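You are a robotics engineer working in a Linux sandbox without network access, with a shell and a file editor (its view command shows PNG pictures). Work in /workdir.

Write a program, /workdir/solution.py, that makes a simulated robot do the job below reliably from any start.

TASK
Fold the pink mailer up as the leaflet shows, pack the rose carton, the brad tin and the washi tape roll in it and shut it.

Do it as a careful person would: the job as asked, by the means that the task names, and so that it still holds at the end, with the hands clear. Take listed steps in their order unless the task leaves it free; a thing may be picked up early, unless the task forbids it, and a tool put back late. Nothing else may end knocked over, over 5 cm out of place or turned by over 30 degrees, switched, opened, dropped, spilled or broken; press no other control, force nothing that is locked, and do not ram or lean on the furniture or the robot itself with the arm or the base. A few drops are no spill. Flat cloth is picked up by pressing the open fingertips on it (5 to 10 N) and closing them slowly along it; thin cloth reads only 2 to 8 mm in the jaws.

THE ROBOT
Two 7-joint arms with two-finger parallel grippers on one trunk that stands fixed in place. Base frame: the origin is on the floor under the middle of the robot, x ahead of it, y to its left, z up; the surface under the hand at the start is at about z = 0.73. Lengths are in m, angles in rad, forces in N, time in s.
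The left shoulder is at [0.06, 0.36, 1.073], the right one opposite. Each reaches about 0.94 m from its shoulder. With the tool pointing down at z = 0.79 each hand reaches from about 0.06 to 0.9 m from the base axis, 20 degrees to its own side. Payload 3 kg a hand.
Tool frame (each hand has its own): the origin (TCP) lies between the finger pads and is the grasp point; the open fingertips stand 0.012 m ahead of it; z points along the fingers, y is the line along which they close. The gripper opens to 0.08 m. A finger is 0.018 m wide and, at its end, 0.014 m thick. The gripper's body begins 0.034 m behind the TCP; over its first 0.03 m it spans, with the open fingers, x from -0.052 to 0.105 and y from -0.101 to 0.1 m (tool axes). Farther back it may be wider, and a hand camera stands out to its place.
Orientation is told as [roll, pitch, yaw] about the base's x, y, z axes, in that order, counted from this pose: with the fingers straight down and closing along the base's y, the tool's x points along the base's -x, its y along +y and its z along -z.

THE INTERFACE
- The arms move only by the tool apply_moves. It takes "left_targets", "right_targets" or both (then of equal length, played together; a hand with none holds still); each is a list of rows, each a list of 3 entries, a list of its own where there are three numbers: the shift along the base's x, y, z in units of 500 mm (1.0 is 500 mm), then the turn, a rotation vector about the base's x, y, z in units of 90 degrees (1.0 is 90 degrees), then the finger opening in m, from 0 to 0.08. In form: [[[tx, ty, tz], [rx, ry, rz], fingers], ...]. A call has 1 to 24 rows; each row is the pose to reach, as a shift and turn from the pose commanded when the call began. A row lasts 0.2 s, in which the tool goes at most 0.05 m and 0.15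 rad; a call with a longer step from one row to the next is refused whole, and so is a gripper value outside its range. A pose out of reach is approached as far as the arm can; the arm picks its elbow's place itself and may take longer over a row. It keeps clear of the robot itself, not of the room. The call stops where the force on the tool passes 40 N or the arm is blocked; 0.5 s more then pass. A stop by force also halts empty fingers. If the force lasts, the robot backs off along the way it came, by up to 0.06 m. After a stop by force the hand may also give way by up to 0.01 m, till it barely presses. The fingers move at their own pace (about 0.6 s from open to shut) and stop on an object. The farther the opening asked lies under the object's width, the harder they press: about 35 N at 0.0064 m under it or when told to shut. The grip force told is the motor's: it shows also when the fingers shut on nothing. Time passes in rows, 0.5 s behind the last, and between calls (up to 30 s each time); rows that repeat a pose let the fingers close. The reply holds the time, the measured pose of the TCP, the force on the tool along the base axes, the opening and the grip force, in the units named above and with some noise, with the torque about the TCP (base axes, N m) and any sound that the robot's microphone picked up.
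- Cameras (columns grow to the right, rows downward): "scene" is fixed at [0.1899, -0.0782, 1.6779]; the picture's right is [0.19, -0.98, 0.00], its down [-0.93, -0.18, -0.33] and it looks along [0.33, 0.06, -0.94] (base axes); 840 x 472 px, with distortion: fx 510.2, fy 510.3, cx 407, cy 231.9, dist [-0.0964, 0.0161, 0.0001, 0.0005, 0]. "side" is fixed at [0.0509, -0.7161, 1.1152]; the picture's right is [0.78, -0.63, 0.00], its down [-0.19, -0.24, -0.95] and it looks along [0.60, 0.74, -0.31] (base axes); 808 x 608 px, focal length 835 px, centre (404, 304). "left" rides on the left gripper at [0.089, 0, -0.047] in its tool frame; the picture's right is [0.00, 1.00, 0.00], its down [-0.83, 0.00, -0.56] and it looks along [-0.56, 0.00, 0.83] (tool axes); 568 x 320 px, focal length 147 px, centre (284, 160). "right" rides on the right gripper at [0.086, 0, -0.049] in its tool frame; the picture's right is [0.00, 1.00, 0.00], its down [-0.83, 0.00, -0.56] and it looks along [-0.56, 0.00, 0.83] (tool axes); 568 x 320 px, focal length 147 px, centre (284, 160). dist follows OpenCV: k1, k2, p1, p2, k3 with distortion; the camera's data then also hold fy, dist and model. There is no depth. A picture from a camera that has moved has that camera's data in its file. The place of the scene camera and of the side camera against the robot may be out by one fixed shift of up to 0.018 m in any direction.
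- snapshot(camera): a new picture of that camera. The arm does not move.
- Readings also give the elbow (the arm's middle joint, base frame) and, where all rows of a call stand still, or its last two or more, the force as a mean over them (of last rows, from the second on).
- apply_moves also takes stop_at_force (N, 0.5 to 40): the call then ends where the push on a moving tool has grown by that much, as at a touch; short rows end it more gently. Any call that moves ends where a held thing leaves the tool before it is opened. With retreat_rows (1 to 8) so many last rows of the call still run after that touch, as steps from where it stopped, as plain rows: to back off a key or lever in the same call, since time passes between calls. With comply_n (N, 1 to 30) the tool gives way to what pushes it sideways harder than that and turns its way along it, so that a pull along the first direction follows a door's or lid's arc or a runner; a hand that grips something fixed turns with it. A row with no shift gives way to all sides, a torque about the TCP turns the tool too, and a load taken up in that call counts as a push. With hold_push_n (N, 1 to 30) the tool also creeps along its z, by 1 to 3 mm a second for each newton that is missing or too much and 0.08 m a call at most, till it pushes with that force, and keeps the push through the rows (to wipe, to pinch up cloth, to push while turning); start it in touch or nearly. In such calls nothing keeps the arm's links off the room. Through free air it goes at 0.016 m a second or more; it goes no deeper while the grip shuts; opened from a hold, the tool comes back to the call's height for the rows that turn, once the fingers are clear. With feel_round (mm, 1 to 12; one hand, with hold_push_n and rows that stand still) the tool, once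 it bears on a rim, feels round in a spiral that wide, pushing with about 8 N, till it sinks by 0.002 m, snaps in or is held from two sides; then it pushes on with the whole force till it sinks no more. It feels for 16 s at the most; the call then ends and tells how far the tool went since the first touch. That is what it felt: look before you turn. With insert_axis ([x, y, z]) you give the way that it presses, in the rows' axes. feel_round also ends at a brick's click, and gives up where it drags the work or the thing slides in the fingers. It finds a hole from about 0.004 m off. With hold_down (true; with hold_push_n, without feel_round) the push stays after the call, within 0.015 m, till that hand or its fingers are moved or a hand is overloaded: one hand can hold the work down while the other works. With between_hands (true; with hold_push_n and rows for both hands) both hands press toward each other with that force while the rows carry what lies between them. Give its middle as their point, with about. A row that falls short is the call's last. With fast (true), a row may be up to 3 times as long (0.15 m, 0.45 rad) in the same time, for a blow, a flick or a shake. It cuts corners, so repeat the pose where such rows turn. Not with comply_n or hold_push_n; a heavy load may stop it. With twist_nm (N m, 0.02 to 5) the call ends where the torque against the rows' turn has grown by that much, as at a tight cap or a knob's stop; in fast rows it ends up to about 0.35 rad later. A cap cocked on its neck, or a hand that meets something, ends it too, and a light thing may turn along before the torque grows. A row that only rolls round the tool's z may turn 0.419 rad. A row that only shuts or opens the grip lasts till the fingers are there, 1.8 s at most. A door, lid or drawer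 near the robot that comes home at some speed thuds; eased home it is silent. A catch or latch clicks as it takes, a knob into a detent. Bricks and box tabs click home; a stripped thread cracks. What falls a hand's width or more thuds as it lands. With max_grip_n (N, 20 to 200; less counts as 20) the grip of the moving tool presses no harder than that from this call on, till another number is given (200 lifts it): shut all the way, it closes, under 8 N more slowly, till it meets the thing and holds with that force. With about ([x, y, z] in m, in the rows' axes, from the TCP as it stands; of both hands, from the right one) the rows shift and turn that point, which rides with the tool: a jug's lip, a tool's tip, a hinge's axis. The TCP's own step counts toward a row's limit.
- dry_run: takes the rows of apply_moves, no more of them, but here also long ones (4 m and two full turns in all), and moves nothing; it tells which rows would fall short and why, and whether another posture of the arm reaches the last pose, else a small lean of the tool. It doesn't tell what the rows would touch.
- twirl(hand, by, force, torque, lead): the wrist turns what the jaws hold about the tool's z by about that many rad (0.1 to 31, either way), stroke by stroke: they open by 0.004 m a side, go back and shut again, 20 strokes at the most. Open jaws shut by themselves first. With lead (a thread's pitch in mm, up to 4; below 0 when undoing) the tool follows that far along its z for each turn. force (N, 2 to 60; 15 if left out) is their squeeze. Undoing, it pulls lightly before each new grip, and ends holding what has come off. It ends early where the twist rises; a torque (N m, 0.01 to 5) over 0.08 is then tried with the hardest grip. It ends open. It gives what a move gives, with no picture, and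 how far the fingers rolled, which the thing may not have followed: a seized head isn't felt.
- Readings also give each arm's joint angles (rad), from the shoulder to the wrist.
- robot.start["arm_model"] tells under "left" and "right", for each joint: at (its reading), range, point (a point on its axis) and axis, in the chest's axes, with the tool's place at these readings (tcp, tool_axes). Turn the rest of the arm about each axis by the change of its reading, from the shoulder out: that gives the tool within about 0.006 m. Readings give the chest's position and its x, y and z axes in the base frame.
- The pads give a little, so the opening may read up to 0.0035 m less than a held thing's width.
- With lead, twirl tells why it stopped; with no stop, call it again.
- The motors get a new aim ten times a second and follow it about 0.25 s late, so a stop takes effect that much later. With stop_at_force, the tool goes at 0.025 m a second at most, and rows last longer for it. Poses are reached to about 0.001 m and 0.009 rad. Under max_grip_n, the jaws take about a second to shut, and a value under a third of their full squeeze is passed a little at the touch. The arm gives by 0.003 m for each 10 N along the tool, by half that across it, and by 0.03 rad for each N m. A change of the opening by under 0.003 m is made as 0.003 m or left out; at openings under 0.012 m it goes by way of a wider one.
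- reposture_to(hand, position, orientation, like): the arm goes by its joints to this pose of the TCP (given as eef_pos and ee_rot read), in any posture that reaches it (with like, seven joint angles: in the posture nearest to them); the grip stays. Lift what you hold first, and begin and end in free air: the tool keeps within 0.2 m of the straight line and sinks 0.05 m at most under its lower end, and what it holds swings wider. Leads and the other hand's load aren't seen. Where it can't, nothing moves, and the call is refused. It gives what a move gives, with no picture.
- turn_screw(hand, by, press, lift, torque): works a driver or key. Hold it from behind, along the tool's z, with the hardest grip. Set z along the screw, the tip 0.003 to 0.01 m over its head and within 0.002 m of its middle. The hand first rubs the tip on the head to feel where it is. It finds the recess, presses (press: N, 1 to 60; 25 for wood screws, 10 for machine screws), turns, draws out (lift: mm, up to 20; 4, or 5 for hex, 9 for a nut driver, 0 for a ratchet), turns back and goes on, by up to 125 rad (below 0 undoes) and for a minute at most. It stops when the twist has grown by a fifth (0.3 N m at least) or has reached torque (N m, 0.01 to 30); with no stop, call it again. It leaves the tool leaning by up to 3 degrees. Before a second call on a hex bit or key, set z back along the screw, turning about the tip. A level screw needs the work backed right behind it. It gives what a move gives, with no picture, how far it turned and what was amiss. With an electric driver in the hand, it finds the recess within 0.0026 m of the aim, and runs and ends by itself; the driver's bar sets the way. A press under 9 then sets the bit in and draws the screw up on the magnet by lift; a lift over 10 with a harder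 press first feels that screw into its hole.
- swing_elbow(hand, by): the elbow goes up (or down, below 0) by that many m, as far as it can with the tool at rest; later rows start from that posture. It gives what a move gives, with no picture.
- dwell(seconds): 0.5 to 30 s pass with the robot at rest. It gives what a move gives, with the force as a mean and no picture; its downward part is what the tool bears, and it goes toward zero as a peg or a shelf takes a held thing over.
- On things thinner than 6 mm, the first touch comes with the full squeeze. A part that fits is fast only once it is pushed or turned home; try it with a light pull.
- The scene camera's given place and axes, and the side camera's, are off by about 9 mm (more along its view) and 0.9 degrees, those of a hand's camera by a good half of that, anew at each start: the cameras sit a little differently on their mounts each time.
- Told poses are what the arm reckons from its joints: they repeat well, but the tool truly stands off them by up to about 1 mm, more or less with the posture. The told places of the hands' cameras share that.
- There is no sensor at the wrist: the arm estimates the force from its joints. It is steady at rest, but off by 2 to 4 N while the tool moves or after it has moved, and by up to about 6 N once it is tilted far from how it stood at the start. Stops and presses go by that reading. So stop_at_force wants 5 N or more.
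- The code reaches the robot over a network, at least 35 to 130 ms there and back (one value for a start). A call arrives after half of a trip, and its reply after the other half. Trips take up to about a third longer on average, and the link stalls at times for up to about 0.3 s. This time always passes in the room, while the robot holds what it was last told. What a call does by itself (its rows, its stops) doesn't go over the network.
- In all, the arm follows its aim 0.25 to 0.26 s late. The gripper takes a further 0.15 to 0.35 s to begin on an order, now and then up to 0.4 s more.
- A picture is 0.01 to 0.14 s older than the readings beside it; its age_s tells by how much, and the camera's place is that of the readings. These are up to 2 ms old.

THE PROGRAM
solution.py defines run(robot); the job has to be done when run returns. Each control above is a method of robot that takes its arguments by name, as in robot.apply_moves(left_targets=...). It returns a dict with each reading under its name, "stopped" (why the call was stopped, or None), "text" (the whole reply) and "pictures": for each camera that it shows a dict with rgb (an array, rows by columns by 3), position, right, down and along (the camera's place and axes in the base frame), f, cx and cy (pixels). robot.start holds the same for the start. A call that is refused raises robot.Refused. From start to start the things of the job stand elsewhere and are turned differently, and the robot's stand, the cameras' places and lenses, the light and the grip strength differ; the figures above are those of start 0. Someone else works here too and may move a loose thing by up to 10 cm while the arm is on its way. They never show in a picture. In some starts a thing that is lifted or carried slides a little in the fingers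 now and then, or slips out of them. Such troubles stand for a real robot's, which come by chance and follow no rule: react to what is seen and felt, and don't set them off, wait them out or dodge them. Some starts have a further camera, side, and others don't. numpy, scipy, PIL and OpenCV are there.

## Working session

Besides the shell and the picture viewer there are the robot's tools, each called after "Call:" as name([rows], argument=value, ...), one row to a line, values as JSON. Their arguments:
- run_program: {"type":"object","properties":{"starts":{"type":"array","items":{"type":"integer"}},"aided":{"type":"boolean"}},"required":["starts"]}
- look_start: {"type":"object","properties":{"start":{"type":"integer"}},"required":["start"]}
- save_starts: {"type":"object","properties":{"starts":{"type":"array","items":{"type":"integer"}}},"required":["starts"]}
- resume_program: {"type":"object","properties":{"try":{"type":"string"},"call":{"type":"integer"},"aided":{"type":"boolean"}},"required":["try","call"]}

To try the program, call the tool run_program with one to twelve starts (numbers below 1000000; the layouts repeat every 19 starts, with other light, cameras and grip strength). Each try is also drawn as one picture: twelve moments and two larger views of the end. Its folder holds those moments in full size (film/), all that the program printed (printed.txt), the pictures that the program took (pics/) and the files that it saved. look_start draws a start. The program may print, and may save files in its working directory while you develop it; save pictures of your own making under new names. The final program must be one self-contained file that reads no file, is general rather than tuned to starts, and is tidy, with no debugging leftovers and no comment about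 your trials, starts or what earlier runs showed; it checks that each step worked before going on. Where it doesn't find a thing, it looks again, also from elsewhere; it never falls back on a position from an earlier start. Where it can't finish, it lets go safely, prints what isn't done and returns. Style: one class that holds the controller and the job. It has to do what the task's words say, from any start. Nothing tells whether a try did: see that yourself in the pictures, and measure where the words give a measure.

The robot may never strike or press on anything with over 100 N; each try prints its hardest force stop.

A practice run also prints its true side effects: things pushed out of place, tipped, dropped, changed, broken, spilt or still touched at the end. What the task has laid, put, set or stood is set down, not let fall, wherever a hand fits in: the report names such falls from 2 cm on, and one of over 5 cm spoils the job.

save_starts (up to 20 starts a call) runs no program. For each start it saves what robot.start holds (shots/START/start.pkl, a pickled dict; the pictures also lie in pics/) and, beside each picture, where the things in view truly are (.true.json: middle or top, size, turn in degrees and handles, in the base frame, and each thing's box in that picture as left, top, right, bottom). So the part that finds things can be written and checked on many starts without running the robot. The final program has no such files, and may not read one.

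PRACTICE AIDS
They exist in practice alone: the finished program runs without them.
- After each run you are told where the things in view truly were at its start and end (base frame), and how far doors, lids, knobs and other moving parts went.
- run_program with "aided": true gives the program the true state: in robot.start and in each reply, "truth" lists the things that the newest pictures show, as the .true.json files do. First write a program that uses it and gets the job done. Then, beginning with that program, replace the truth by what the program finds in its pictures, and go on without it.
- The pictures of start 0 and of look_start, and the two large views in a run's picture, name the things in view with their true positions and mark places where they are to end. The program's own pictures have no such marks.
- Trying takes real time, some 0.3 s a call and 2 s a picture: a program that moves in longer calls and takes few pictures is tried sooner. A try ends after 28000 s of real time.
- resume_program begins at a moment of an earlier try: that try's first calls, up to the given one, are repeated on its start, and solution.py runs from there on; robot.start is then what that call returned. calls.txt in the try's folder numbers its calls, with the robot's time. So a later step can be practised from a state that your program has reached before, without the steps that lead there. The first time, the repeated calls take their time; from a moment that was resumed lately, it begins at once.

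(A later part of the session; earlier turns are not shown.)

View /workdir/runs/080_start126/film.png

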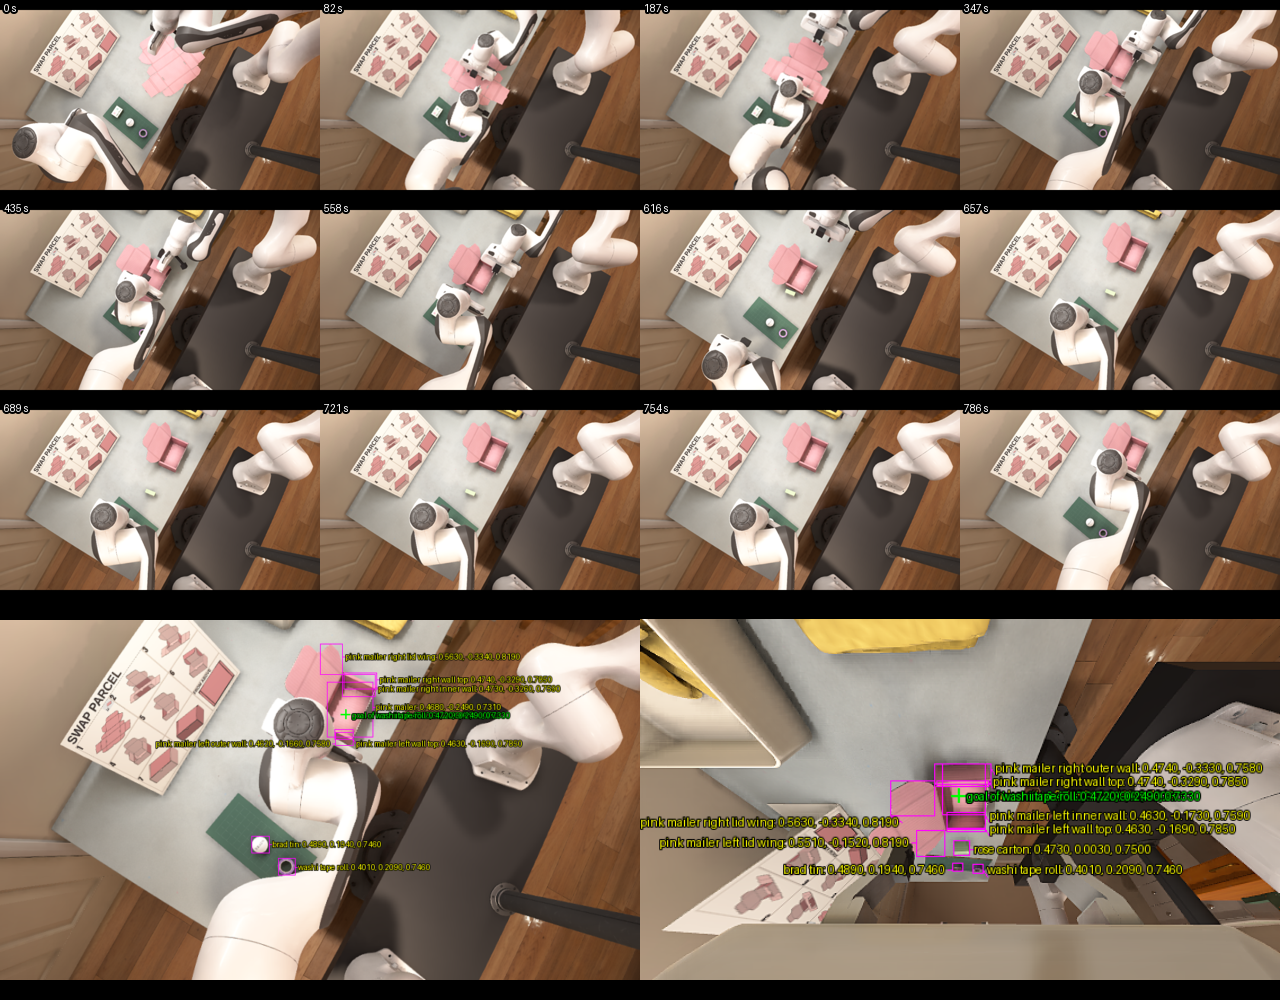

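```bash
cd /workdir && wc -l src/*.py && cat src/6_shut.py | sed -n 1,240p
```

```text
  163 src/1_geometry.py
  191 src/2_control.py
  362 src/3_vision.py
   66 src/4_things.py
  428 src/5_fold.py
  328 src/6_shut.py
   88 src/7_run.py
 1626 total
    # ------------------------------------------------------------------ packing

    def in_box(self, place):
        return (rz(-self.box[2]) @ (vec(*place[:2], 0) - vec(*self.box[:2], 0)))[:2]

    def inside(self, place):
        return bool(np.all(np.abs(self.in_box(place)) < (66, 42)))

    def packing_spot(self):
        """Well forward on the table, since the hands will reach far behind the lid."""
        return vec(*self.free_spot((465, -60), 70, 185, 225, 260, nearest=465), self.box[2] + wrap(-90 - self.box[2]))

    def set_out(self):
        """Whether the mailer stands free, and clear of the things that are still to be taken."""
        return not self.holder and self.lies_at(self.packing_spot(), 35, 25, 12)

    def overlook(self, place, height, size):
        """Look for the things from nearly straight above a place."""
        eye = place[0], place[1] + .3 * height, height
        self.swing_to('left', touching(eye, rz(-90) @ DOWN, (89, 0, -47), 80), 35)
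        self.spot_things(place, size)

    def find_thing(self, name):
        """Look for a thing on and beyond the board, in the mailer and all round it, unless it has been seen lately."""
        places = [] if self.board is None else [self.board, self.board + (0, 140)]
        places += [self.box[:2] + offset for offset in ((0, 0), (0, 190), (130, 300), (-90, 300), (0, 430), (-110, 60))]
        for place in places:
            if name not in self.things:
                self.overlook(place, 300, 400)
        if name not in self.things:
            raise RuntimeError(f'the {name} was not found')

    def choose_grip(self, name):
        """A frame at a thing, with its X along a line on which the fingers have room to close, and the width there."""
        def room(grip):
            reach = (rz(self.box[2] + grip[0]) @ vec(grip[1] / 2 + 16, 0, 0))[:2]
            fingers = place[:2] - reach, place[:2] + reach
            others = [other[:2] for key, other in self.things.items() if key != name]
            return min(0, *[np.linalg.norm(finger - other) - 38 for finger in fingers for other in others],
                       *[(np.abs(self.in_box(finger)) - (102, 72)).max() for finger in fingers])

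        place, (length, width) = self.things[name], THINGS[name]
        if length == width:
            grips = [(turn, width) for turn in (0, -45, 45, -80, -100)]
        else:
            grips = [(wrap(place[2] + turn - self.box[2] + 53, 180) - 53, size)
                     for turn, size in ((90, width), (0, length))]
        turn, size = grips[0] if self.inside(place) else max(grips, key=room)
        return vec(*place[:2], self.box[2] + turn), size

    def holding(self, name, place, floor, opening=0):
        """The pose in which the hand holds a thing that stands at this place and height."""
        offset, tilt = STOWING[name]['grip']
        return touching((place[0], place[1] + offset, floor + 11.5), rx(tilt) @ rz(90) @ DOWN, (0, 0, 12), opening)

    def pick_up(self, name):
        """Take a thing lightly by its upper half. Tells the pose in which it was taken, and the width that is held."""
        def above(height, room=18):
            frame, size = self.choose_grip(name)
            return self.world(self.holding(name, (0, 0), self.things[name][3] + height, size + room), box=frame)

        within = self.inside(self.things[name])
        self.swing_to('left', above(90), 25)
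        for _ in range(0 if within else 4):
            hover, expected = above(55), self.things.pop(name)
            self.move({'left': [hover]})
            self.spot_things(expected, 280)
            if name not in self.things or not self.set_out():
                raise RuntimeError(f'the {name} is no longer where it was')
            if np.linalg.norm(above(55)[0] - hover[0]) < 15:
                break
        near, grasp = (above(height, 8 if within else 18) for height in (50 if within else 16, 0))
        width = self.choose_grip(name)[1]
        del self.things[name]
        self.move({'left': [near]}, step=25)
        if self.lower('left', grasp) > 3:
            raise RuntimeError(f'the fingers did not get down beside the {name}')
        self.move({'left': jaws(grasp, 0, 0)}, max_grip_n=20)
        if abs(self.measured('left')[2] - width) > 6:
            raise RuntimeError(f'the jaws did not close on the {name}')
        return jaws(grasp, 0)[0], width

    def lane(self, name, grasp):
        """Low poses from where a thing was taken to the box's left wall, which keep the hand off the open lid."""
        x, y = self.in_box(grasp[0])
        if x > -160 and y < 200:
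            return [shifted(grasp, z=28)]
        outward = rz(self.box[2]) @ vec(min(-235 - x, 0), 0, 28)
        return [shifted(grasp, z=28), shifted(grasp, *outward)] + [
            self.world(self.holding(name, (side, STOWING[name]['over'][1]), 34)) for side in (-235, -150)]

    def set_down(self, name, grasp):
        """Carry the thing low to the box, lift it over the wall into the free part, and slide it to its place."""
        over, goal, expected = STOWING[name]['over'], STOWING[name]['goal'], self.box.copy()
        self.move({'left': self.lane(name, grasp)}, step=25)
        self.lift('left', 100 - self.aim['left'][0][2], step=25)
        self.go('left', [self.holding(name, over, 78)], step=25)
        self.look()
        if not self.lies_at(expected, 15, 15, 10):
            raise RuntimeError('the mailer has been moved')
        self.go('left', [self.holding(name, over, floor) for floor in (78, 32)], step=20)
        high = self.lower('left', self.world(self.holding(name, over, 5)))
        if high > 9 or self.measured('left')[2] < 30:
            raise RuntimeError(f'the {name} did not get down into the box')
        slide = (over, 5.5), (goal, 5), (goal, 3.7)
        self.go('left', [self.holding(name, place, high + floor) for place, floor in slide], step=4)

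    def aside(self, grasp):
        """A pose beside a grasp, across the line of the jaws and away from whatever stands nearest."""
        offset = min((grasp[0][:2] - other[:2] for other in (self.box, *self.things.values())), key=np.linalg.norm)
        across = np.cross(grasp[1][:, 1], vec(0, 0, 1))
        return shifted(grasp, *(25 * np.sign(across[:2] @ offset) * across))

    def release(self, opening):
        """Let go of a thing, draw the fingers up from it and shut them."""
        self.laden = False
        loose = jaws(self.aim['left'], opening)[0]
        self.move({'left': [loose] * 3 + [shifted(loose, z=85)]}, step=20)
        self.move({'left': jaws(self.aim['left'], 0, 0, 0)}, max_grip_n=200)

    def stow(self, name):
        """Put a thing into the box, or back where it was if it does not go in.

        A carton that only leaves room for a grip on its ends is just set aside, to be taken again by its sides."""
        def put_by(way, pose):
            self.move({'left': way + [shifted(pose, z=12)]}, step=25)
            self.lower('left', shifted(pose, z=-BOARD))
            self.release(width + 8)

        grasp, width = self.pick_up(name)
        self.laden = True
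        if width > THINGS[name][1]:
            put_by([shifted(grasp, z=12)], self.aside(grasp))
            return
        try:
            self.set_down(name, grasp)
        except RuntimeError:
            if self.measured('left')[2] > 30:
                way = [self.aim['left']] + self.lane(name, grasp)[::-1]
                put_by([shifted(pose, z=100 - pose[0][2]) for pose in way], grasp)
            raise
        self.release(width + 4)
        if name == 'rose carton':
            self.go('left', [self.holding(name, (22, 26), floor) for floor in (50, 3.5)], step=20)
            self.go('left', [self.holding(name, (-4.5, 26), 3.5)], step=5)
            self.go('left', [self.holding(name, (6, 26), floor) for floor in (3.5, 90)], step=30)

    def stowed(self, name):
        """Whether a thing was seen in the box, at its place or where no grip could bring it nearer."""
        if name not in self.things or not self.inside(self.things[name]):
            return False
        place = self.in_box(self.things[name])
        return abs(place[0]) > 26 or name != 'rose carton' and np.linalg.norm(place - STOWING[name]['goal']) < 9

    def pack(self, name):
        """Put a thing into the box, and see that it is there."""
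        self.find_thing(name)
        if self.set_out() and not self.stowed(name):
            self.stow(name)
            self.overlook(self.box, 230, 200)
            self.look()
        if self.stowed(name):
            self.packed.add(name)

    # ------------------------------------------------------------------ shutting

    @staticmethod
    def on_lid(angle, pose):
        """A pose given from the middle of the lid's crease, with y along the lid and z off its inner face."""
        axes, shift = panel_frames({'back': 90.5, 'lid': angle - .5})['lid']
        return axes @ (pose[0] + vec(0, 104.4, CARD / 2)) + shift, axes @ pose[1], pose[2]

    def fold_flaps(self):
        """Crease the tuck so that it stays springy, and squeeze both wings flat so that they stay square."""
        def by_wing(angle, opening=0):
            return vec(72, 0, 0) + ry(-angle) @ vec(31, 62, 0), ry(-angle) @ rz(-58) @ rx(90), opening

        def by_tuck(angle, opening=0):
            return vec(20, 99.6, 0) + rx(angle) @ vec(0, 38, 0), rx(angle + 90), opening

        def over_wing(x, z, opening):
            return touching((x, 62, z), rz(-66) @ rx(90), (-8.7, opening / 2, 11.7), opening)

        def at_edge(angle, gap=0):
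            return over_wing(73.5 + 42 * cos(angle) + gap, 42 * sin(angle) - 12, 46)

        def go(side, lid, poses, **options):
            self.go(SIDES[side], [self.on_lid(lid, pose) for pose in poses], side, **options)

        def together(paths, **options):
            self.move({SIDES[side]: [self.world(self.on_lid(*pair), side) for pair in path]
                       for side, path in paths.items()}, **options)

        def take_wing(side, lid):
            grip = self.on_lid(lid, by_wing(wings[side], 50))
            self.swing_to(SIDES[side], self.world(drawn_back(grip, 70), side), 25)
            self.go(SIDES[side], [grip], side, step=20)
            self.pinch(SIDES[side], grip, side)

        def crease_tuck(side):
            go(-side, -15, [by_wing(wings[-side])])
            self.swing_to(SIDES[side], self.world(self.on_lid(-15, drawn_back(by_tuck(0, 40), 60)), side))
            go(side, -15, [by_tuck(0, 40)], step=20)
            self.pinch(SIDES[side], self.on_lid(-15, by_tuck(0, 40)), side)
            bends = [(interp(a, (0, 100), (-15, -47)), a) for a in sweep(0, 100, 8) + [84, 68, 52]]
            together({-side: [(lid, by_wing(wings[-side])) for lid, _ in bends],
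                      side: [(lid, by_tuck(a)) for lid, a in bends]})
            self.folds['tuck'], clear = 48, drawn_back(by_tuck(52, 25), 40)
            go(side, bends[-1][0], jaws(by_tuck(52), 15, 25, 25) + [clear, shifted(clear, x=100)], step=25)

        def flatten_wing(side):
            name, first = f'{SIDES[side]} wing', 35 if wings[side] < 75 else 88
            if wings[side] < 75:
                bending = [by_wing(a) for a in sweep(wings[side], 75, 9) + [62, 49, 36]]
                leaving = jaws(by_wing(36), 15, 25, 25) + [drawn_back(by_wing(36, 25), 36), at_edge(35, 22)]
                go(side, -35, bending + leaving, step=20, turn_step=4.6)
                self.folds[name] = 35
            else:
                self.swing_to(SIDES[side], self.world(self.on_lid(-35, at_edge(first, 70)), side))
                go(side, -35, [at_edge(first, 22)], step=20)
            go(side, -35, [at_edge(first, 3)] + [at_edge(a) for a in [first] + sweep(first, 94, 7)], step=8)
            squeeze = (62, 30, 40), (54, 26, 32), (46, 20, 24), (42, 14, 17), (42, 8, 10)
            go(side, -35, [over_wing(*place) for place in squeeze] + jaws(over_wing(42, 6.5, 8), 0, 0, 0), step=5)
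            if self.measured(SIDES[side])[2] < 4.3 or self.measured(SIDES[-side])[2] < 1.5:
                raise RuntimeError(f'the {name} is not squeezed against the lid')
            self.folds[name] = 97

        wings = {side: self.folds[f'{hand} wing'] * (self.folds[f'{hand} wing'] > 12) for side, hand in SIDES.items()}
        keeper = -1 if wings[-1] < 75 else 1
        take_wing(keeper, max(self.folds['lid'], -40))
        if self.folds['tuck'] < 20:
            crease_tuck(-keeper)
        go(keeper, -35, [by_wing(wings[keeper])])
        if wings[-keeper] < 75:
            take_wing(-keeper, -35)
        flatten_wing(-keeper)
        flatten_wing(keeper)
        away = [(-35, over_wing(42, opening - 3, opening)) for opening in (20, 30, 42, 56)]
        away += [(-35, over_wing(100, 53, 56)), (-35, over_wing(160, 53, 56))]
        together(dict.fromkeys(SIDES, away), step=14)
```

```bash
cd /workdir && grep -n "pack\|carton" runs/080_start126/log.txt | cut -c1-240 | head -80; ls runs/080_start126/pics | tail -50
```

```text
45:== #368 t=563 pack the rose carton
46:  #373 spot 400 roll err[-0.8, -0.7, -0.0, 0.2] carton err[-0.1, -0.8, -1.0, 0.2] tin err[0.2, -0.6, -0.0, 0.2]
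47:  #379 spot 280 tin err[1.5, 0.8, -0.0, 0.2] carton err[-0.2, -0.5, -1.0, 0.2]
49:While trying to pack the rose carton: stopped in row 6 (left hand): the held thing left the tool; the commanded pose is now the measured one
52:== #404 t=605 pack the rose carton
55:  #419 spot 400  MISSING ['rose carton']
56:  #424 spot 400 roll err[-1.0, -0.5, -0.0, 0.2] tin err[-0.3, -0.7, -0.0, 0.2] carton err[-0.8, -2.3, -2.0, -9.8]
60:== #439 t=650 pack the rose carton
61:  #444 spot 400 roll err[-0.8, -0.4, -0.0, 0.2] carton err[-0.6, 9.7, -7.0, -9.8] tin err[0.1, -0.4, -0.0, 0.2]
62:  #450 spot 280  MISSING ['rose carton']
63:While trying to pack the rose carton: the rose carton is no longer where it was
66:== #469 t=683 pack the rose carton
67:  #474 spot 400 roll err[-0.8, -0.5, -0.0, 0.2] carton err[-0.5, 9.6, -7.0, -9.8] tin err[0.0, -0.5, -0.0, 0.2]
68:  #480 spot 280  MISSING ['rose carton']
69:While trying to pack the rose carton: the rose carton is no longer where it was
72:== #499 t=715 pack the rose carton
73:  #504 spot 400 roll err[-0.7, -0.5, -0.0, 0.2] carton err[-0.9, 9.9, -7.0, -9.8] tin err[0.0, -0.5, -0.0, 0.2]
74:  #510 spot 280  MISSING ['rose carton']
75:While trying to pack the rose carton: the rose carton is no longer where it was
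78:== #529 t=747 pack the rose carton
79:  #534 spot 400 roll err[-0.7, -0.6, -0.0, 0.2] carton err[-0.3, 9.5, -7.0, -9.8] tin err[0.0, -0.6, -0.0, 0.2]
80:  #540 spot 280  MISSING ['rose carton']
81:While trying to pack the rose carton: the rose carton is no longer where it was
84:== #559 t=779 pack the rose carton
85:Not done: could not pack the rose carton
531_scene.json
531_scene.png
538_left.json
538_left.png
539_left.json
539_left.png
540_scene.json
540_scene.png
544_left.json
544_left.png
545_left.json
545_left.png
546_scene.json
546_scene.png
547_scene.json
547_scene.png
548_left.json
548_left.png
549_right.json
549_right.png
559_left.json
559_left.png
560_right.json
560_right.png
561_scene.json
561_scene.png
568_left.json
568_left.png
569_left.json
569_left.png
570_scene.json
570_scene.png
574_left.json
574_left.png
575_left.json
575_left.png
576_scene.json
576_scene.png
577_scene.json
577_scene.png
578_left.json
578_left.png
579_right.json
579_right.png
589_left.json
589_left.png
590_right.json
590_right.png
591_scene.json
591_scene.png
```

```bash
cd /workdir && cat src/4_things.py && sed -n 1,75p src/1_geometry.py && cat src/7_run.py
```

```text
    # ------------------------------------------------------------------ finding the three things

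    def thing_scores(self, view, middle, size, height):
        """For each thing and heading, a map of how well its top fits the picture on a level plane."""
        rgb, seen, grid = self.from_above(view, 'rgb', middle, (size, size), CELL, height)
        colour = np.log(rgb + 8)
        warm, cool = colour[..., 0] - colour[..., 1], colour[..., 2] - colour[..., 1]
        slopes = [cv2.Sobel(cv2.GaussianBlur(colour, (0, 0), .7), -1, *order) / 8 for order in ((1, 0), (0, 1))]
        inside = cv2.erode(seen.astype(np.uint8), np.ones((5, 5)))
        x, y = np.meshgrid(*[CELL * np.arange(-25, 26)] * 2)
        radius, bearing = np.hypot(x, y), np.degrees(np.arctan2(y, x))

        def edges(heading):
            across, along = (np.linalg.norm(slopes[0] * cos(angle) + slopes[1] * sin(angle), axis=2)
                             for angle in (heading, heading + 90))
            return inside * across / (across + along + .05)

        def mean_under(image, shape):
            return cv2.filter2D(image.astype(np.float32), -1, (shape / shape.sum()).astype(np.float32),
                                borderType=cv2.BORDER_CONSTANT)

        def all_of(parts):
            return np.exp(np.mean(np.log(np.clip(parts, .02, None)), 0))

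        def line(distance):
            return np.exp(-.5 * distance ** 2)

        ring = all_of([mean_under(edges(heading), line(radius - 22) * (np.abs(wrap(bearing - heading)) < 15))
                       for heading in range(0, 360, 30)])
        purple = seen & (warm + cool > .2) & (np.minimum(warm, cool) > .02)
        pale = seen & (warm + cool < .2) & (np.abs(warm) < .17) & (cool > -.3)
        scores = {'washi tape roll': [(0, ring * mean_under(purple, line(radius - 19.5)))], 'rose carton': [],
                  'brad tin': [(0, ring * mean_under(pale, np.abs(radius - 18) < 1.5))]}
        for yaw in range(0, 180, 5):
            along, across = x * cos(yaw) + y * sin(yaw), y * cos(yaw) - x * sin(yaw)
            pairs = (edges(yaw), along, 27, across, 10), (edges(yaw + 90), across, 20, along, 13)
            outline = [mean_under(image, line(out - way * reach) * (np.abs(beside - part * length) < .9 * length))
                       for image, out, reach, beside, length in pairs for way in (-1, 1) for part in (-1, 1)]
            border = (np.abs(along) < 24) & (np.abs(across) < 17) & ((np.abs(along) > 20) | (np.abs(across) > 13))
            scores['rose carton'].append((yaw, all_of(outline) * mean_under(pale, border)))
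        return scores, grid

    def spot_things(self, middle, size):
        """Note the place, heading and footing of each thing that the left hand's camera shows around a place.

        The room that the hand will need there is marked as taken."""
        view, top = self.picture('left'), 20.5
        scores, grid = self.thing_scores(view, middle, size, CARD + top)
        green = self.from_above(view, 'warm', middle, (size, size), CELL, BOARD)[0] < -.12
        eye, free = self.camera_pose(view)[0], np.ones(green.shape)
        boxed = np.linalg.norm(grid[..., :2] - self.box[:2], axis=2) < 80
        for name, least in (('washi tape roll', .5), ('rose carton', .5), ('brad tin', .42)):
            allowed = free * boxed if name in self.packed else free
            yaw, score = max(scores[name], key=lambda pair: (pair[1] * allowed).max())
            score = score * allowed
            if score.max() > least:
                distance = np.linalg.norm(grid - grid[np.unravel_index(score.argmax(), score.shape)], axis=2)
                peak = np.clip(score - .85 * score.max(), 0, None) * (distance < 4)
                place = np.tensordot(peak, grid, 2) / peak.sum()
                floor = CARD if self.inside(place) else BOARD * (green[np.abs(distance - 34) < 4].mean() > .3)
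                place = eye + (place - eye) * (eye[2] - floor - top) / (eye[2] - place[2])
                self.things[name] = vec(*place[:2], yaw, floor)
                free = free * (distance > 34)
                if not self.inside(place):
                    blocked, table = self.obstacles
                    blocked[np.all(np.abs(table[..., :2] - place[:2] + (45, 0)) < (75, 25), 2)] = 1
"""Fold the pink mailer as its leaflet shows, pack three things in it and shut it.

Lengths are in mm and angles in degrees. The world frame is the robot's base frame with z = 0 on the table.
The box frame has its origin under the middle of the mailer's floor, X to its right and Y toward its lid.
A pose is a tuple of the TCP's place, the tool's axes and the opening of the jaws.
"""
import re
from collections import Counter
from contextlib import suppress

import cv2
import numpy as np
from scipy.spatial.transform import Rotation

TABLE_HEIGHT = 0.73
ATTEMPTS = 6
CELL = 1.5
GLOW = .3
TABLE_TINT = (.005, 0, -.05)
HANDS = ('left', 'right')
CAMERAS = ('left', 'right', 'scene')
SIDES = {-1: 'left', 1: 'right'}
WINGS = ('left wing', 'right wing')
DOWN = np.diag([-1., 1., -1.])
FLIP_X, FLIP_Y = np.diag([-1., 1., 1.]), np.diag([1., -1., 1.])
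interp = np.interp


def vec(*values):
    return np.array(values, float)


def sin(degrees):
    return np.sin(np.radians(degrees))


def cos(degrees):
    return np.cos(np.radians(degrees))


def about(axis, degrees):
    cross = np.array([[0, -axis[2], axis[1]], [axis[2], 0, -axis[0]], [-axis[1], axis[0], 0]])
    return np.eye(3) + sin(degrees) * cross + (1 - cos(degrees)) * cross @ cross


def rx(degrees):
    return about((1, 0, 0), degrees)


def ry(degrees):
    return about((0, 1, 0), degrees)


def rz(degrees):
    return about((0, 0, 1), degrees)


def turn_between(start, end):
    """The rotation vector, in rad, from one orientation to another."""
    return Rotation.from_matrix(end @ start.T).as_rotvec()


def wrap(degrees, period=360):
    return (degrees + period / 2) % period - period / 2


def sweep(start, end, step):
    """Evenly spaced values after start, up to end."""
    return list(np.linspace(start, end, int(abs(end - start) / step) + 2)[1:])


def touching(point, axes, spot, opening):
    """The pose that puts a spot of the hand, given in the tool frame, on a point."""
    return vec(*point) - axes @ vec(*spot), axes, opening

    # ------------------------------------------------------------------ the job

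    def let_go(self):
        """Take the load off both hands, open them and draw them away from the mailer."""
        if self.pressing:
            self.relax(self.pressing)
        self.holder, self.pressing, self.laden = None, None, False
        for hand in sorted(HANDS, key=lambda hand: hand == self.anchor):
            pose = drawn_back(self.measured(hand), 3)[:2] + (min(self.measured(hand)[2] + 36, 80),)
            with suppress(RuntimeError):
                self.move({hand: jaws(pose, self.aim[hand][2])}, leeway=100)
                self.move({hand: [pose] * 4 + [drawn_back(pose, 50)]}, step=10, leeway=100, max_grip_n=200)

    def recover(self):
        """Let go, and measure the mailer afresh, from other places if need be."""
        self.let_go()
        self.things = {}
        creased = {name for name, angle in self.folds.items() if abs(angle) > 3} | {'front', 'back', 'lid'}
        for turn in (0, 50, -50):
            with suppress(RuntimeError):
                self.stand_back(*HANDS)
                if turn:
                    self.move({hand: [self.vantage(hand, (480, self.box[1]), 150, 270, turn)] for hand in HANDS})
                self.look(*(name for name in self.folds if name in creased and not self.fixed(name)), stray=32)
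                for side, name in SIDES.items():
                    if self.folds[f'{name} outer'] > 78:
                        self.note_latch(side)
                self.stand_back(*HANDS)
                return
        raise RuntimeError('the mailer is no longer found')

    def steps(self):
        """The job in its order: whether each step is seen to be done, its purpose, and the call that does it."""
        def bent(least, *names):
            return all(self.folds[name] > least for name in names)

        ears = {side: (f'{name} front ear', f'{name} back ear') for side, name in SIDES.items()}
        side_up = {side: bent(30, f'{name} outer') for side, name in SIDES.items()}
        walls_up = any(bent(30, ear) for ear in ears[-1] + ears[1])
        yield bent(25, 'front') or self.lies_at(self.blank_spot('front'), 15, 10, 7), 'turn the blank', self.turn_blank
        yield walls_up or bent(60, 'front'), 'raise the front wall', self.raise_front
        yield walls_up or bent(60, 'back'), 'raise the back wall', self.raise_back
        for side in (1, -1):
            done = side_up[side] or side in self.swept and bent(55, *ears[side])
            yield done, f'fold the {SIDES[side]} ears in', self.fold_ears, side
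        for side in (-1, 1):
            yield side_up[side], f'raise the {SIDES[side]} wall', self.raise_side, side
        for side in (1, -1):
            yield side in self.locked, f'roll the {SIDES[side]} wall in', self.roll_side_in, side
        closing = any(bent(20, name) for name in ('lid', *WINGS))
        yield closing or self.set_out(), 'set the box out', self.put_back, self.packing_spot(), -1
        for name in THINGS:
            yield name in self.packed, f'pack the {name}', self.pack, name
        yield bent(60, 'lid') or not bent(15, 'lid'), 'open the lid again', self.reopen_lid
        yield bent(60, 'lid') or bent(80, *WINGS), 'fold the flaps', self.fold_flaps
        yield self.lid_home and bent(76, 'lid'), 'shut the lid', self.shut_lid

    def next_step(self):
        return next((step for done, *step in self.steps() if not done), None)

    def work(self):
        """Do the first step that is not done, till none is left."""
        tries = Counter()
        for what, step, *arguments in iter(self.next_step, None):
            tries[what] += 1
            if tries[what] > ATTEMPTS:
                raise RuntimeError(f'could not {what}')
            try:
                step(*arguments)
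            except RuntimeError as trouble:
                print(f'While trying to {what}: {trouble}')
                self.recover()
        if min(self.folds[name] for name in WINGS) < 30:
            raise RuntimeError('a wing of the lid has stayed outside the box')

    def run(self):
        try:
            self.find_blank()
            self.work()
        except RuntimeError as trouble:
            print(f'Not done: {trouble}')
            self.let_go()
        else:
            print('The mailer is folded, packed and shut.')


def run(robot):
    MailerPacker(robot).run()
```

```bash
cd /workdir && cat src/2_control.py && sed -n 76,163p src/1_geometry.py
```

```text
class MailerPacker:
    """Drives both arms, keeps track of the mailer in the cameras, and does the job step by step."""

    def __init__(self, robot):
        self.robot = robot
        self.reading = robot.start
        self.arms = robot.start['arm_model']
        self.chest = vec(*robot.start['chest position'])
        self.aim = {hand: self.measured(hand) for hand in HANDS}
        self.mounts = {camera: np.zeros(6) for camera in CAMERAS}
        self.gains = {}
        self.box = None
        self.folds = {name: 0. for name in PANELS if name != 'floor'}
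        self.holder = None
        self.grip_box = None
        self.grip_angle = None
        self.anchor = None
        self.pressing = None
        self.clicked = False
        self.laden = False
        self.swept = set()
        self.locked = set()
        self.lid_home = False
        self.obstacles = None
        self.board = None
        self.things = {}
        self.packed = set()
        self.pattern, self.rim = self.sample_pattern()

    # ------------------------------------------------------------------ arm control

    def measured(self, hand):
        place = (vec(*self.reading[f'{hand}_eef_pos']) - vec(0, 0, TABLE_HEIGHT)) * 1000
        axes = Rotation.from_euler('xyz', self.reading[f'{hand}_ee_rot']).as_matrix() @ DOWN
        return place, axes, self.reading[f'{hand}_opening'] * 1000

    def force(self, hand):
        return vec(*self.reading[f'{hand}_ft_force'])

    def relax(self, *hands):
        """Note that these hands are now told to stay where they are."""
        for hand in hands:
            self.aim[hand] = self.measured(hand)[:2] + self.aim[hand][2:]

    def world(self, pose, side=1, box=None):
        """A pose in the box frame, mirrored for the box's left side, in the world frame."""
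        x, y, yaw = self.box if box is None else box
        place, axes, opening = pose
        if side < 0:
            place, axes = FLIP_X @ place, FLIP_X @ axes @ FLIP_Y
        return vec(x, y, 0) + rz(yaw) @ place, rz(yaw) @ axes, opening

    def plan_rows(self, paths, step, turn_step):
        """Cut the hands' paths into rows that are short enough."""
        rows, last = [], {hand: self.aim[hand] for hand in paths}
        for poses in zip(*paths.values()):
            goal = dict(zip(paths, poses))
            turns = {hand: turn_between(last[hand][1], goal[hand][1]) for hand in paths}
            count = max(int(max(np.linalg.norm(goal[hand][0] - last[hand][0]) / step,
                                np.degrees(np.linalg.norm(turns[hand])) / turn_step)) + 1 for hand in paths)
            for share in np.arange(1, count + 1) / count:
                rows.append({hand: (last[hand][0] + share * (goal[hand][0] - last[hand][0]),
                                    Rotation.from_rotvec(share * turns[hand]).as_matrix() @ last[hand][1],
                                    goal[hand][2]) for hand in paths})
            last = goal
        return rows

    def move(self, paths, step=45, turn_step=8, leeway=16, **options):
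        """Take one or both hands through lists of world poses. Raises where an arm is stopped or falls short."""
        rows, resumed = self.plan_rows(paths, step, turn_step), 0
        while rows:
            batch = rows[:-(-len(rows) // -(-len(rows) // 24))]
            targets = {f'{hand}_targets': [
                [((row[hand][0] - self.aim[hand][0]) / 500).tolist(),
                 (turn_between(self.aim[hand][1], row[hand][1]) / (np.pi / 2)).tolist(),
                 float(np.clip(row[hand][2], 0, 80)) / 1000] for row in batch] for hand in batch[0]}
            self.reading = self.robot.apply_moves(**targets, **options)
            self.aim.update(batch[-1])
            self.clicked |= 'click' in self.reading['text']
            stopped = self.reading['stopped']
            if not stopped:
                rows = rows[len(batch):]
                if any(np.linalg.norm(self.measured(hand)[0] - self.aim[hand][0]) > leeway for hand in batch[0]):
                    raise RuntimeError('an arm fell short of its aim')
                continue
            wanted = dict(self.aim)
            self.relax(*HANDS)
            row = re.search(r'row (\d+)', stopped)
            rest = rows[int(row.group(1)) - 1 if row else len(batch) - 1:]
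            # Card that slides out from between the pads ends a call, and so does a jolt to a hand that bears down.
            slid = 'left the tool' in stopped and not self.laden
            jolted = f'({self.pressing} hand): the force' in stopped and all(
                hand != self.pressing and np.linalg.norm(self.aim[hand][0] - rest[0][hand][0]) < 8 for hand in rest[0])
            resumed += 1 if slid else 3
            if not (slid or jolted) or resumed > 10:
                raise RuntimeError(stopped)
            if jolted:
                self.bear_down(self.pressing, self.aim[self.pressing][2])
            hands = [hand for hand in HANDS if hand != self.pressing]
            rows = self.plan_rows({hand: [r.get(hand, wanted[hand]) for r in rest] for hand in hands}, step, turn_step)

    def go(self, hand, poses, side=1, **options):
        """Take one hand through poses in the box frame."""
        self.move({hand: [self.world(pose, side) for pose in poses]}, **options)

    def lift(self, hand, height, **options):
        self.move({hand: [shifted(self.aim[hand], z=height)]}, **options)

    def creep(self, hand, step, wanted, count):
        """Repeat a small step till the hand reads this force against it. Tells whether it does."""
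        against = -step / np.linalg.norm(step)
        for _ in range(count):
            if self.force(hand) @ against < wanted:
                self.move({hand: [shifted(self.aim[hand], *step)]})
        return self.force(hand) @ against >= wanted

    def lower(self, hand, pose):
        """Go down gently to a world pose, and tell how far above it something stopped the hand."""
        with suppress(RuntimeError):
            self.move({hand: [pose]}, step=5, stop_at_force=8)
        return self.aim[hand][0][2] - pose[0][2]

    def press_down(self, hand, wanted, reach, step=1.):
        return self.creep(hand, vec(0, 0, -step), wanted, int(reach / step))

    def bear_down(self, hand, opening):
        """Let a hand push down by itself, and keep that push while the other hand works."""
        self.pressing = hand
        self.move({hand: jaws(self.aim[hand], opening) * 7}, hold_push_n=14, hold_down=True)

    def arm_at(self, hand, joints):
        """The TCP, the tool's axes, and a point and the axis of each joint, at these joint angles."""
        model = self.arms[hand]
        turn, shift, points, axes = np.eye(3), self.chest.copy(), [], []
        for point, axis, angle in zip(np.array(model['point']), np.array(model['axis']), joints - model['at']):
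            axis = axis / np.linalg.norm(axis)
            points.append(turn @ point + shift)
            axes.append(turn @ axis)
            joint = about(axis, np.degrees(angle))
            shift, turn = shift + turn @ (point - joint @ point), turn @ joint
        tool = Rotation.from_matrix(np.transpose(model['tool_axes'])).as_matrix()
        return turn @ model['tcp'] + shift, turn @ tool, np.array(points), np.array(axes)

    def elbow_swing(self, hand, joints):
        """How far the elbow is swung outward from above the line from shoulder to wrist."""
        points = self.arm_at(hand, joints)[2]
        line = (points[5] - points[0]) / np.linalg.norm(points[5] - points[0])
        up = vec(0, 0, 1) - line * line[2]
        out = np.cross(up, line) * (1 if hand == 'left' else -1)
        return np.degrees(np.arctan2((points[3] - points[0]) @ out, (points[3] - points[0]) @ up))

    def joints_for(self, hand, place, axes, swing):
        """Joint angles for a TCP pose in the base frame, with the elbow swung out, found from a plain posture."""
        joints = vec(.1, .4, 0, 2.2, 0, .6, 0)
        first_place, first_axes = self.arm_at(hand, joints)[:2]
        first_swing, turn = self.elbow_swing(hand, joints), turn_between(first_axes, axes)
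        for share in np.arange(1, 9) / 8:
            goal_place = first_place + share * (place - first_place)
            goal_axes = Rotation.from_rotvec(share * turn).as_matrix() @ first_axes
            goal_swing = first_swing + min(1, 2 * share) * (swing - first_swing)
            for _ in range(25):
                tcp, tool, points, hinges = self.arm_at(hand, joints)
                now = self.elbow_swing(hand, joints)
                error = np.r_[goal_place - tcp, .3 * turn_between(tool, goal_axes), .003 * (goal_swing - now)]
                if np.linalg.norm(error) < (3e-4 if share == 1 else 5e-3):
                    break
                slope = [30 * (self.elbow_swing(hand, joints + 1e-4 * unit) - now) for unit in np.eye(7)[:4]]
                jacobian = np.vstack([np.cross(hinges, tcp - points).T, .3 * hinges.T, slope + [0, 0, 0]])
                change = jacobian.T @ np.linalg.solve(jacobian @ jacobian.T + 1e-4 * np.eye(7), error)
                joints = joints + change * min(1, .3 / np.abs(change).max())
        middle = np.mean(self.arms[hand]['range'][6])
        joints[6] = middle + wrap(joints[6] - middle, 2 * np.pi)
        return joints

    def swing_to(self, hand, pose, swing=45):
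        """Go through free air to a world pose, with the elbow out so that the forearms keep apart."""
        place = pose[0] / 1000 + vec(0, 0, TABLE_HEIGHT)
        try:
            self.reading = self.robot.reposture_to(
                hand=hand, position=place.tolist(),
                orientation=Rotation.from_matrix(pose[1] @ DOWN).as_euler('xyz').tolist(),
                like=self.joints_for(hand, place, pose[1], swing).tolist())
        except self.robot.Refused:
            self.move({hand: [pose]}, step=30)
            return
        self.relax(hand)
        if self.reading['stopped']:
            self.relax(*HANDS)
            raise RuntimeError(self.reading['stopped'])
        self.move({hand: [pose]})


def shifted(pose, x=0., y=0., z=0.):
    return pose[0] + vec(x, y, z), pose[1], pose[2]


def drawn_back(pose, distance):
    return pose[0] - distance * pose[1][:, 2], pose[1], pose[2]


def settling(pose, depth):
    """Poses that come down to a surface ever more slowly, and end so far under it."""
    return [shifted(pose, z=height) for height in [40, 22, 12, 7, 4] + sweep(4, -depth, .45)]


def jaws(pose, *openings):
    """The same pose with each of these openings."""
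    return [(pose[0], pose[1], opening) for opening in openings]


def cut_pattern():
    """Each panel of the flat blank: its parent, a point on its crease, the way it extends, and its outline."""
    def flip(outline, x, y=1):
        return [(a * x, b * y) for a, b in outline]

    ear = [(80, 54), (126.3, 54.5), (126.3, 86), (102, 101.8), (80, 101.8)]
    wing = [(72, 108), (85, 112), (97, 120), (107, 132), (115, 150), (115, 181.5), (72, 198)]
    tuck = [(68, 204), (68, 232), (62, 244), (50, 250)]
    inner = [(143, 48), (194, 46), (194, 8), (197, 8)]
    panels = {
        'floor': (None, None, None, [(-83.2, -51.5), (83.2, -51.5), (83.2, 51.5), (-83.2, 51.5)]),
        'front': ('floor', (0, -51.5), (0, -1), [(-80, -51.5), (-80, -104), (80, -104), (80, -51.5)]),
        'back': ('floor', (0, 51.5), (0, 1), [(-80, 51.5), (-80, 104.4), (80, 104.4), (80, 51.5)]),
        'lid': ('back', (0, 104.4), (0, 1), [(-72, 104.4), (-72, 204), (72, 204), (72, 104.4)]),
        'tuck': ('lid', (0, 204), (0, 1), tuck + flip(tuck, -1)[::-1]),
    }
    for side, name in SIDES.items():
        for part, parent, crease, outline in (
                ('front ear', 'front', 80, flip(ear, 1, -1)),
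                ('back ear', 'back', 80, ear),
                ('wing', 'lid', 72, wing),
                ('outer', 'floor', 83.2, [(83.2, -52), (136.2, -52), (136.2, 52), (83.2, 52)]),
                ('top', f'{name} outer', 136.2, [(136.2, -50), (143, -49), (143, 49), (136.2, 50)]),
                ('inner', f'{name} top', 143, inner + flip(inner, 1, -1)[::-1])):
            panels[f'{name} {part}'] = (parent, (side * crease, 0), (side, 0), flip(outline, side))
    return panels


PANELS = cut_pattern()
CARD, BOARD = 3., 6.
SIDE_CHAIN = (53, 6.8, 51)
LID_CHAIN = (53, 99.6, 46)
THINGS = {'rose carton': (54, 40), 'brad tin': (44, 44), 'washi tape roll': (44, 44)}
# Where each thing comes down in the box, where it is slid to, and the offset and tilt of the grip on it.
STOWING = {
    'rose carton': {'over': (-21, 14), 'goal': (-23, 20), 'grip': (-8, 8)},
    'brad tin': {'over': (22, 16), 'goal': (23, 26), 'grip': (-3, 8)},
    'washi tape roll': {'over': (4, -23), 'goal': (5, -14), 'grip': (-5, 0)},
}


def panel_frames(folds):
    """For each panel, the rotation and shift that take it from the flat blank to these fold angles."""
    frames = {'floor': (np.eye(3), np.zeros(3))}
    for name, (parent, crease, way, _) in PANELS.items():
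        if parent:
            turn, pivot = about((way[1], -way[0], 0), folds.get(name, 0)), vec(*crease, CARD / 2)
            axes, shift = frames[parent]
            frames[name] = (axes @ turn, shift + axes @ (pivot - turn @ pivot))
    return frames


def on_panel(name, folds, point):
    axes, shift = panel_frames(folds)[name]
    return axes @ vec(*point) + shift


def chain_end(lengths, angles, tilt=90, below=0., squeeze=0.):
    """Where a fingertip bears on the end of a chain of panels, as (outward, up) from the chain's first crease.

    The finger leans by tilt; its tip lies so far below the card's end and presses into it by squeeze."""
    point, heading = vec(0, CARD / 2), 0
    for length, angle in zip(lengths, angles):
        heading += angle
        point = point + length * vec(cos(heading), sin(heading))
    along, finger = vec(cos(heading), sin(heading)), max(heading, 90 - tilt)
    return point + CARD / 2 * vec(along[1], -along[0]) - below * vec(cos(finger), sin(finger)) - squeeze * along
```

```bash
cd /workdir && sed -n 44,66p runs/080_start126/log.txt | cut -c1-400; ls runs/080_start126/pics | grep png | awk -F_ '$1>=370 && $1<=490' | tr '\n' ' '; sed -n 380,410p runs/080_start126/calls.txt | cut -c1-200
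```

```text
  #365 t=557 carry 0.3s q=0.70  [ 464. -107.  -90.] tilt 1 moved [-1.  3. -0.] err [ 0.2 -2.5  0.1] |  | 
== #368 t=563 pack the rose carton
  #373 spot 400 roll err[-0.8, -0.7, -0.0, 0.2] carton err[-0.1, -0.8, -1.0, 0.2] tin err[0.2, -0.6, -0.0, 0.2]
  #379 spot 280 tin err[1.5, 0.8, -0.0, 0.2] carton err[-0.2, -0.5, -1.0, 0.2]
   #385 STOP stopped in row 6 (left hand): the held thing left the tool; the commanded pose is now the measured one [stow:1348 set_down:1309]
While trying to pack the rose carton: stopped in row 6 (left hand): the held thing left the tool; the commanded pose is now the measured one
   peek trouble #388 [-0.2  2.5 -0.1] 0 fro 89 bac 89 lid -47 LFear 89 LBear 89 Lout 90 Ltop 90 Linn 89 Rtop 90 Rinn 89 [-2.  0.  0.] [-1. -0.  0.]
  #400 t=601 recover 0.3s q=0.80  [ 464. -107.  -90.]  moved [-0.2  2.5 -0.1] err [ 0.3 -1.  -0.1] |  | 
== #404 t=605 pack the rose carton
  #409 spot 400 roll err[-1.0, -0.5, -0.0, 0.2] tin err[-0.1, -0.5, -0.0, 0.2]
  #414 spot 400 tin err[0.3, 0.4, -0.0, 0.2] MISSING ['washi tape roll']
  #419 spot 400  MISSING ['rose carton']
  #424 spot 400 roll err[-1.0, -0.5, -0.0, 0.2] tin err[-0.3, -0.7, -0.0, 0.2] carton err[-0.8, -2.3, -2.0, -9.8]
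== #424 t=627 set the box out
  #429 t=634 hold_front 0.4s q=0.69  [ 464. -107.  -90.]  moved [-0.3  1.   0.1] err [ 0.6  0.4 -0.3] | fro 89 | fro 89+11
  #436 t=643 carry 1.7s q=0.37  [ 469. -247.  -88.] tilt 1 moved [4. 3. 2.] err [7.4 1.9 0. ] |  | fro 92+9
== #439 t=650 pack the rose carton
  #444 spot 400 roll err[-0.8, -0.4, -0.0, 0.2] carton err[-0.6, 9.7, -7.0, -9.8] tin err[0.1, -0.4, -0.0, 0.2]
  #450 spot 280  MISSING ['rose carton']
While trying to pack the rose carton: the rose carton is no longer where it was
   peek trouble #453 [-8.4 -3.9  2. ] 0 LFear 89 LBear 89 Lout 90 Ltop 90 Linn 89 Rout 90 Rtop 90 Rinn 89 [-1. -1.  1.] [1. 1. 1.]
  #465 t=679 recover 0.4s q=0.78  [ 468. -249.  -86.]  moved [-8.4 -3.9  2. ] err [ 0.3 -1.   0.1] |  | 
== #469 t=683 pack the rose carton
394_left.png 395_right.png 396_scene.png 399_left.png 400_right.png 401_scene.png 407_left.png 408_left.png 409_scene.png 413_left.png 414_left.png 415_scene.png 422_scene.png 423_left.png 424_right.png 434_left.png 435_right.png 436_scene.png 443_left.png 444_left.png 445_scene.png 448_left.png 449_left.png 450_scene.png 453_left.png 454_left.png 455_scene.png 458_left.png 459_left.png 460_scene.png 463_left.png 464_right.png 465_scene.png 470_left.png 471_right.png 472_scene.png 478_left.png 479_left.png 480_scene.png 484_left.png 485_left.png 486_scene.png 487_scene.png 488_left.png 489_right.png 380 575.4 s apply_moves
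381 576.9 s apply_moves
382 578.7 s apply_moves
383 583.1 s apply_moves
384 584.2 s apply_moves
385 585.9 s apply_moves
386 586.0 s snapshot
387 586.2 s snapshot
388 586.3 s snapshot
389 587.1 s apply_moves
390 590.1 s apply_moves
391 591.0 s apply_moves
392 593.6 s apply_moves
393 594.4 s apply_moves
394 597.9 s reposture_to
395 599.2 s apply_moves
396 600.4 s reposture_to
397 601.2 s apply_moves
398 601.4 s snapshot
399 601.5 s snapshot
400 601.7 s snapshot
401 602.9 s reposture_to
402 603.7 s apply_moves
403 604.5 s reposture_to
404 605.4 s apply_moves
405 606.9 s reposture_to
406 607.7 s apply_moves
407 607.8 s snapshot
408 610.7 s snapshot
409 610.8 s snapshot
410 612.5 s reposture_to
```

```bash
cd /workdir && python3 - <<'E'
from PIL import Image
P='runs/080_start126/pics/'
names=['413_left','458_left','484_left','394_left']
ims=[Image.open(P+n+'.png').convert('RGB') for n in names]
w,h=ims[0].size
W=Image.new('RGB',(w*2*3//2,h*2*3//2))
for i,im in enumerate(ims): W.paste(im.resize((w*3//2,h*3//2),Image.LANCZOS),((i%2)*w*3//2,(i//2)*h*3//2))
W.save('/tmp/w.png')
E
```

```text
(no output)
```

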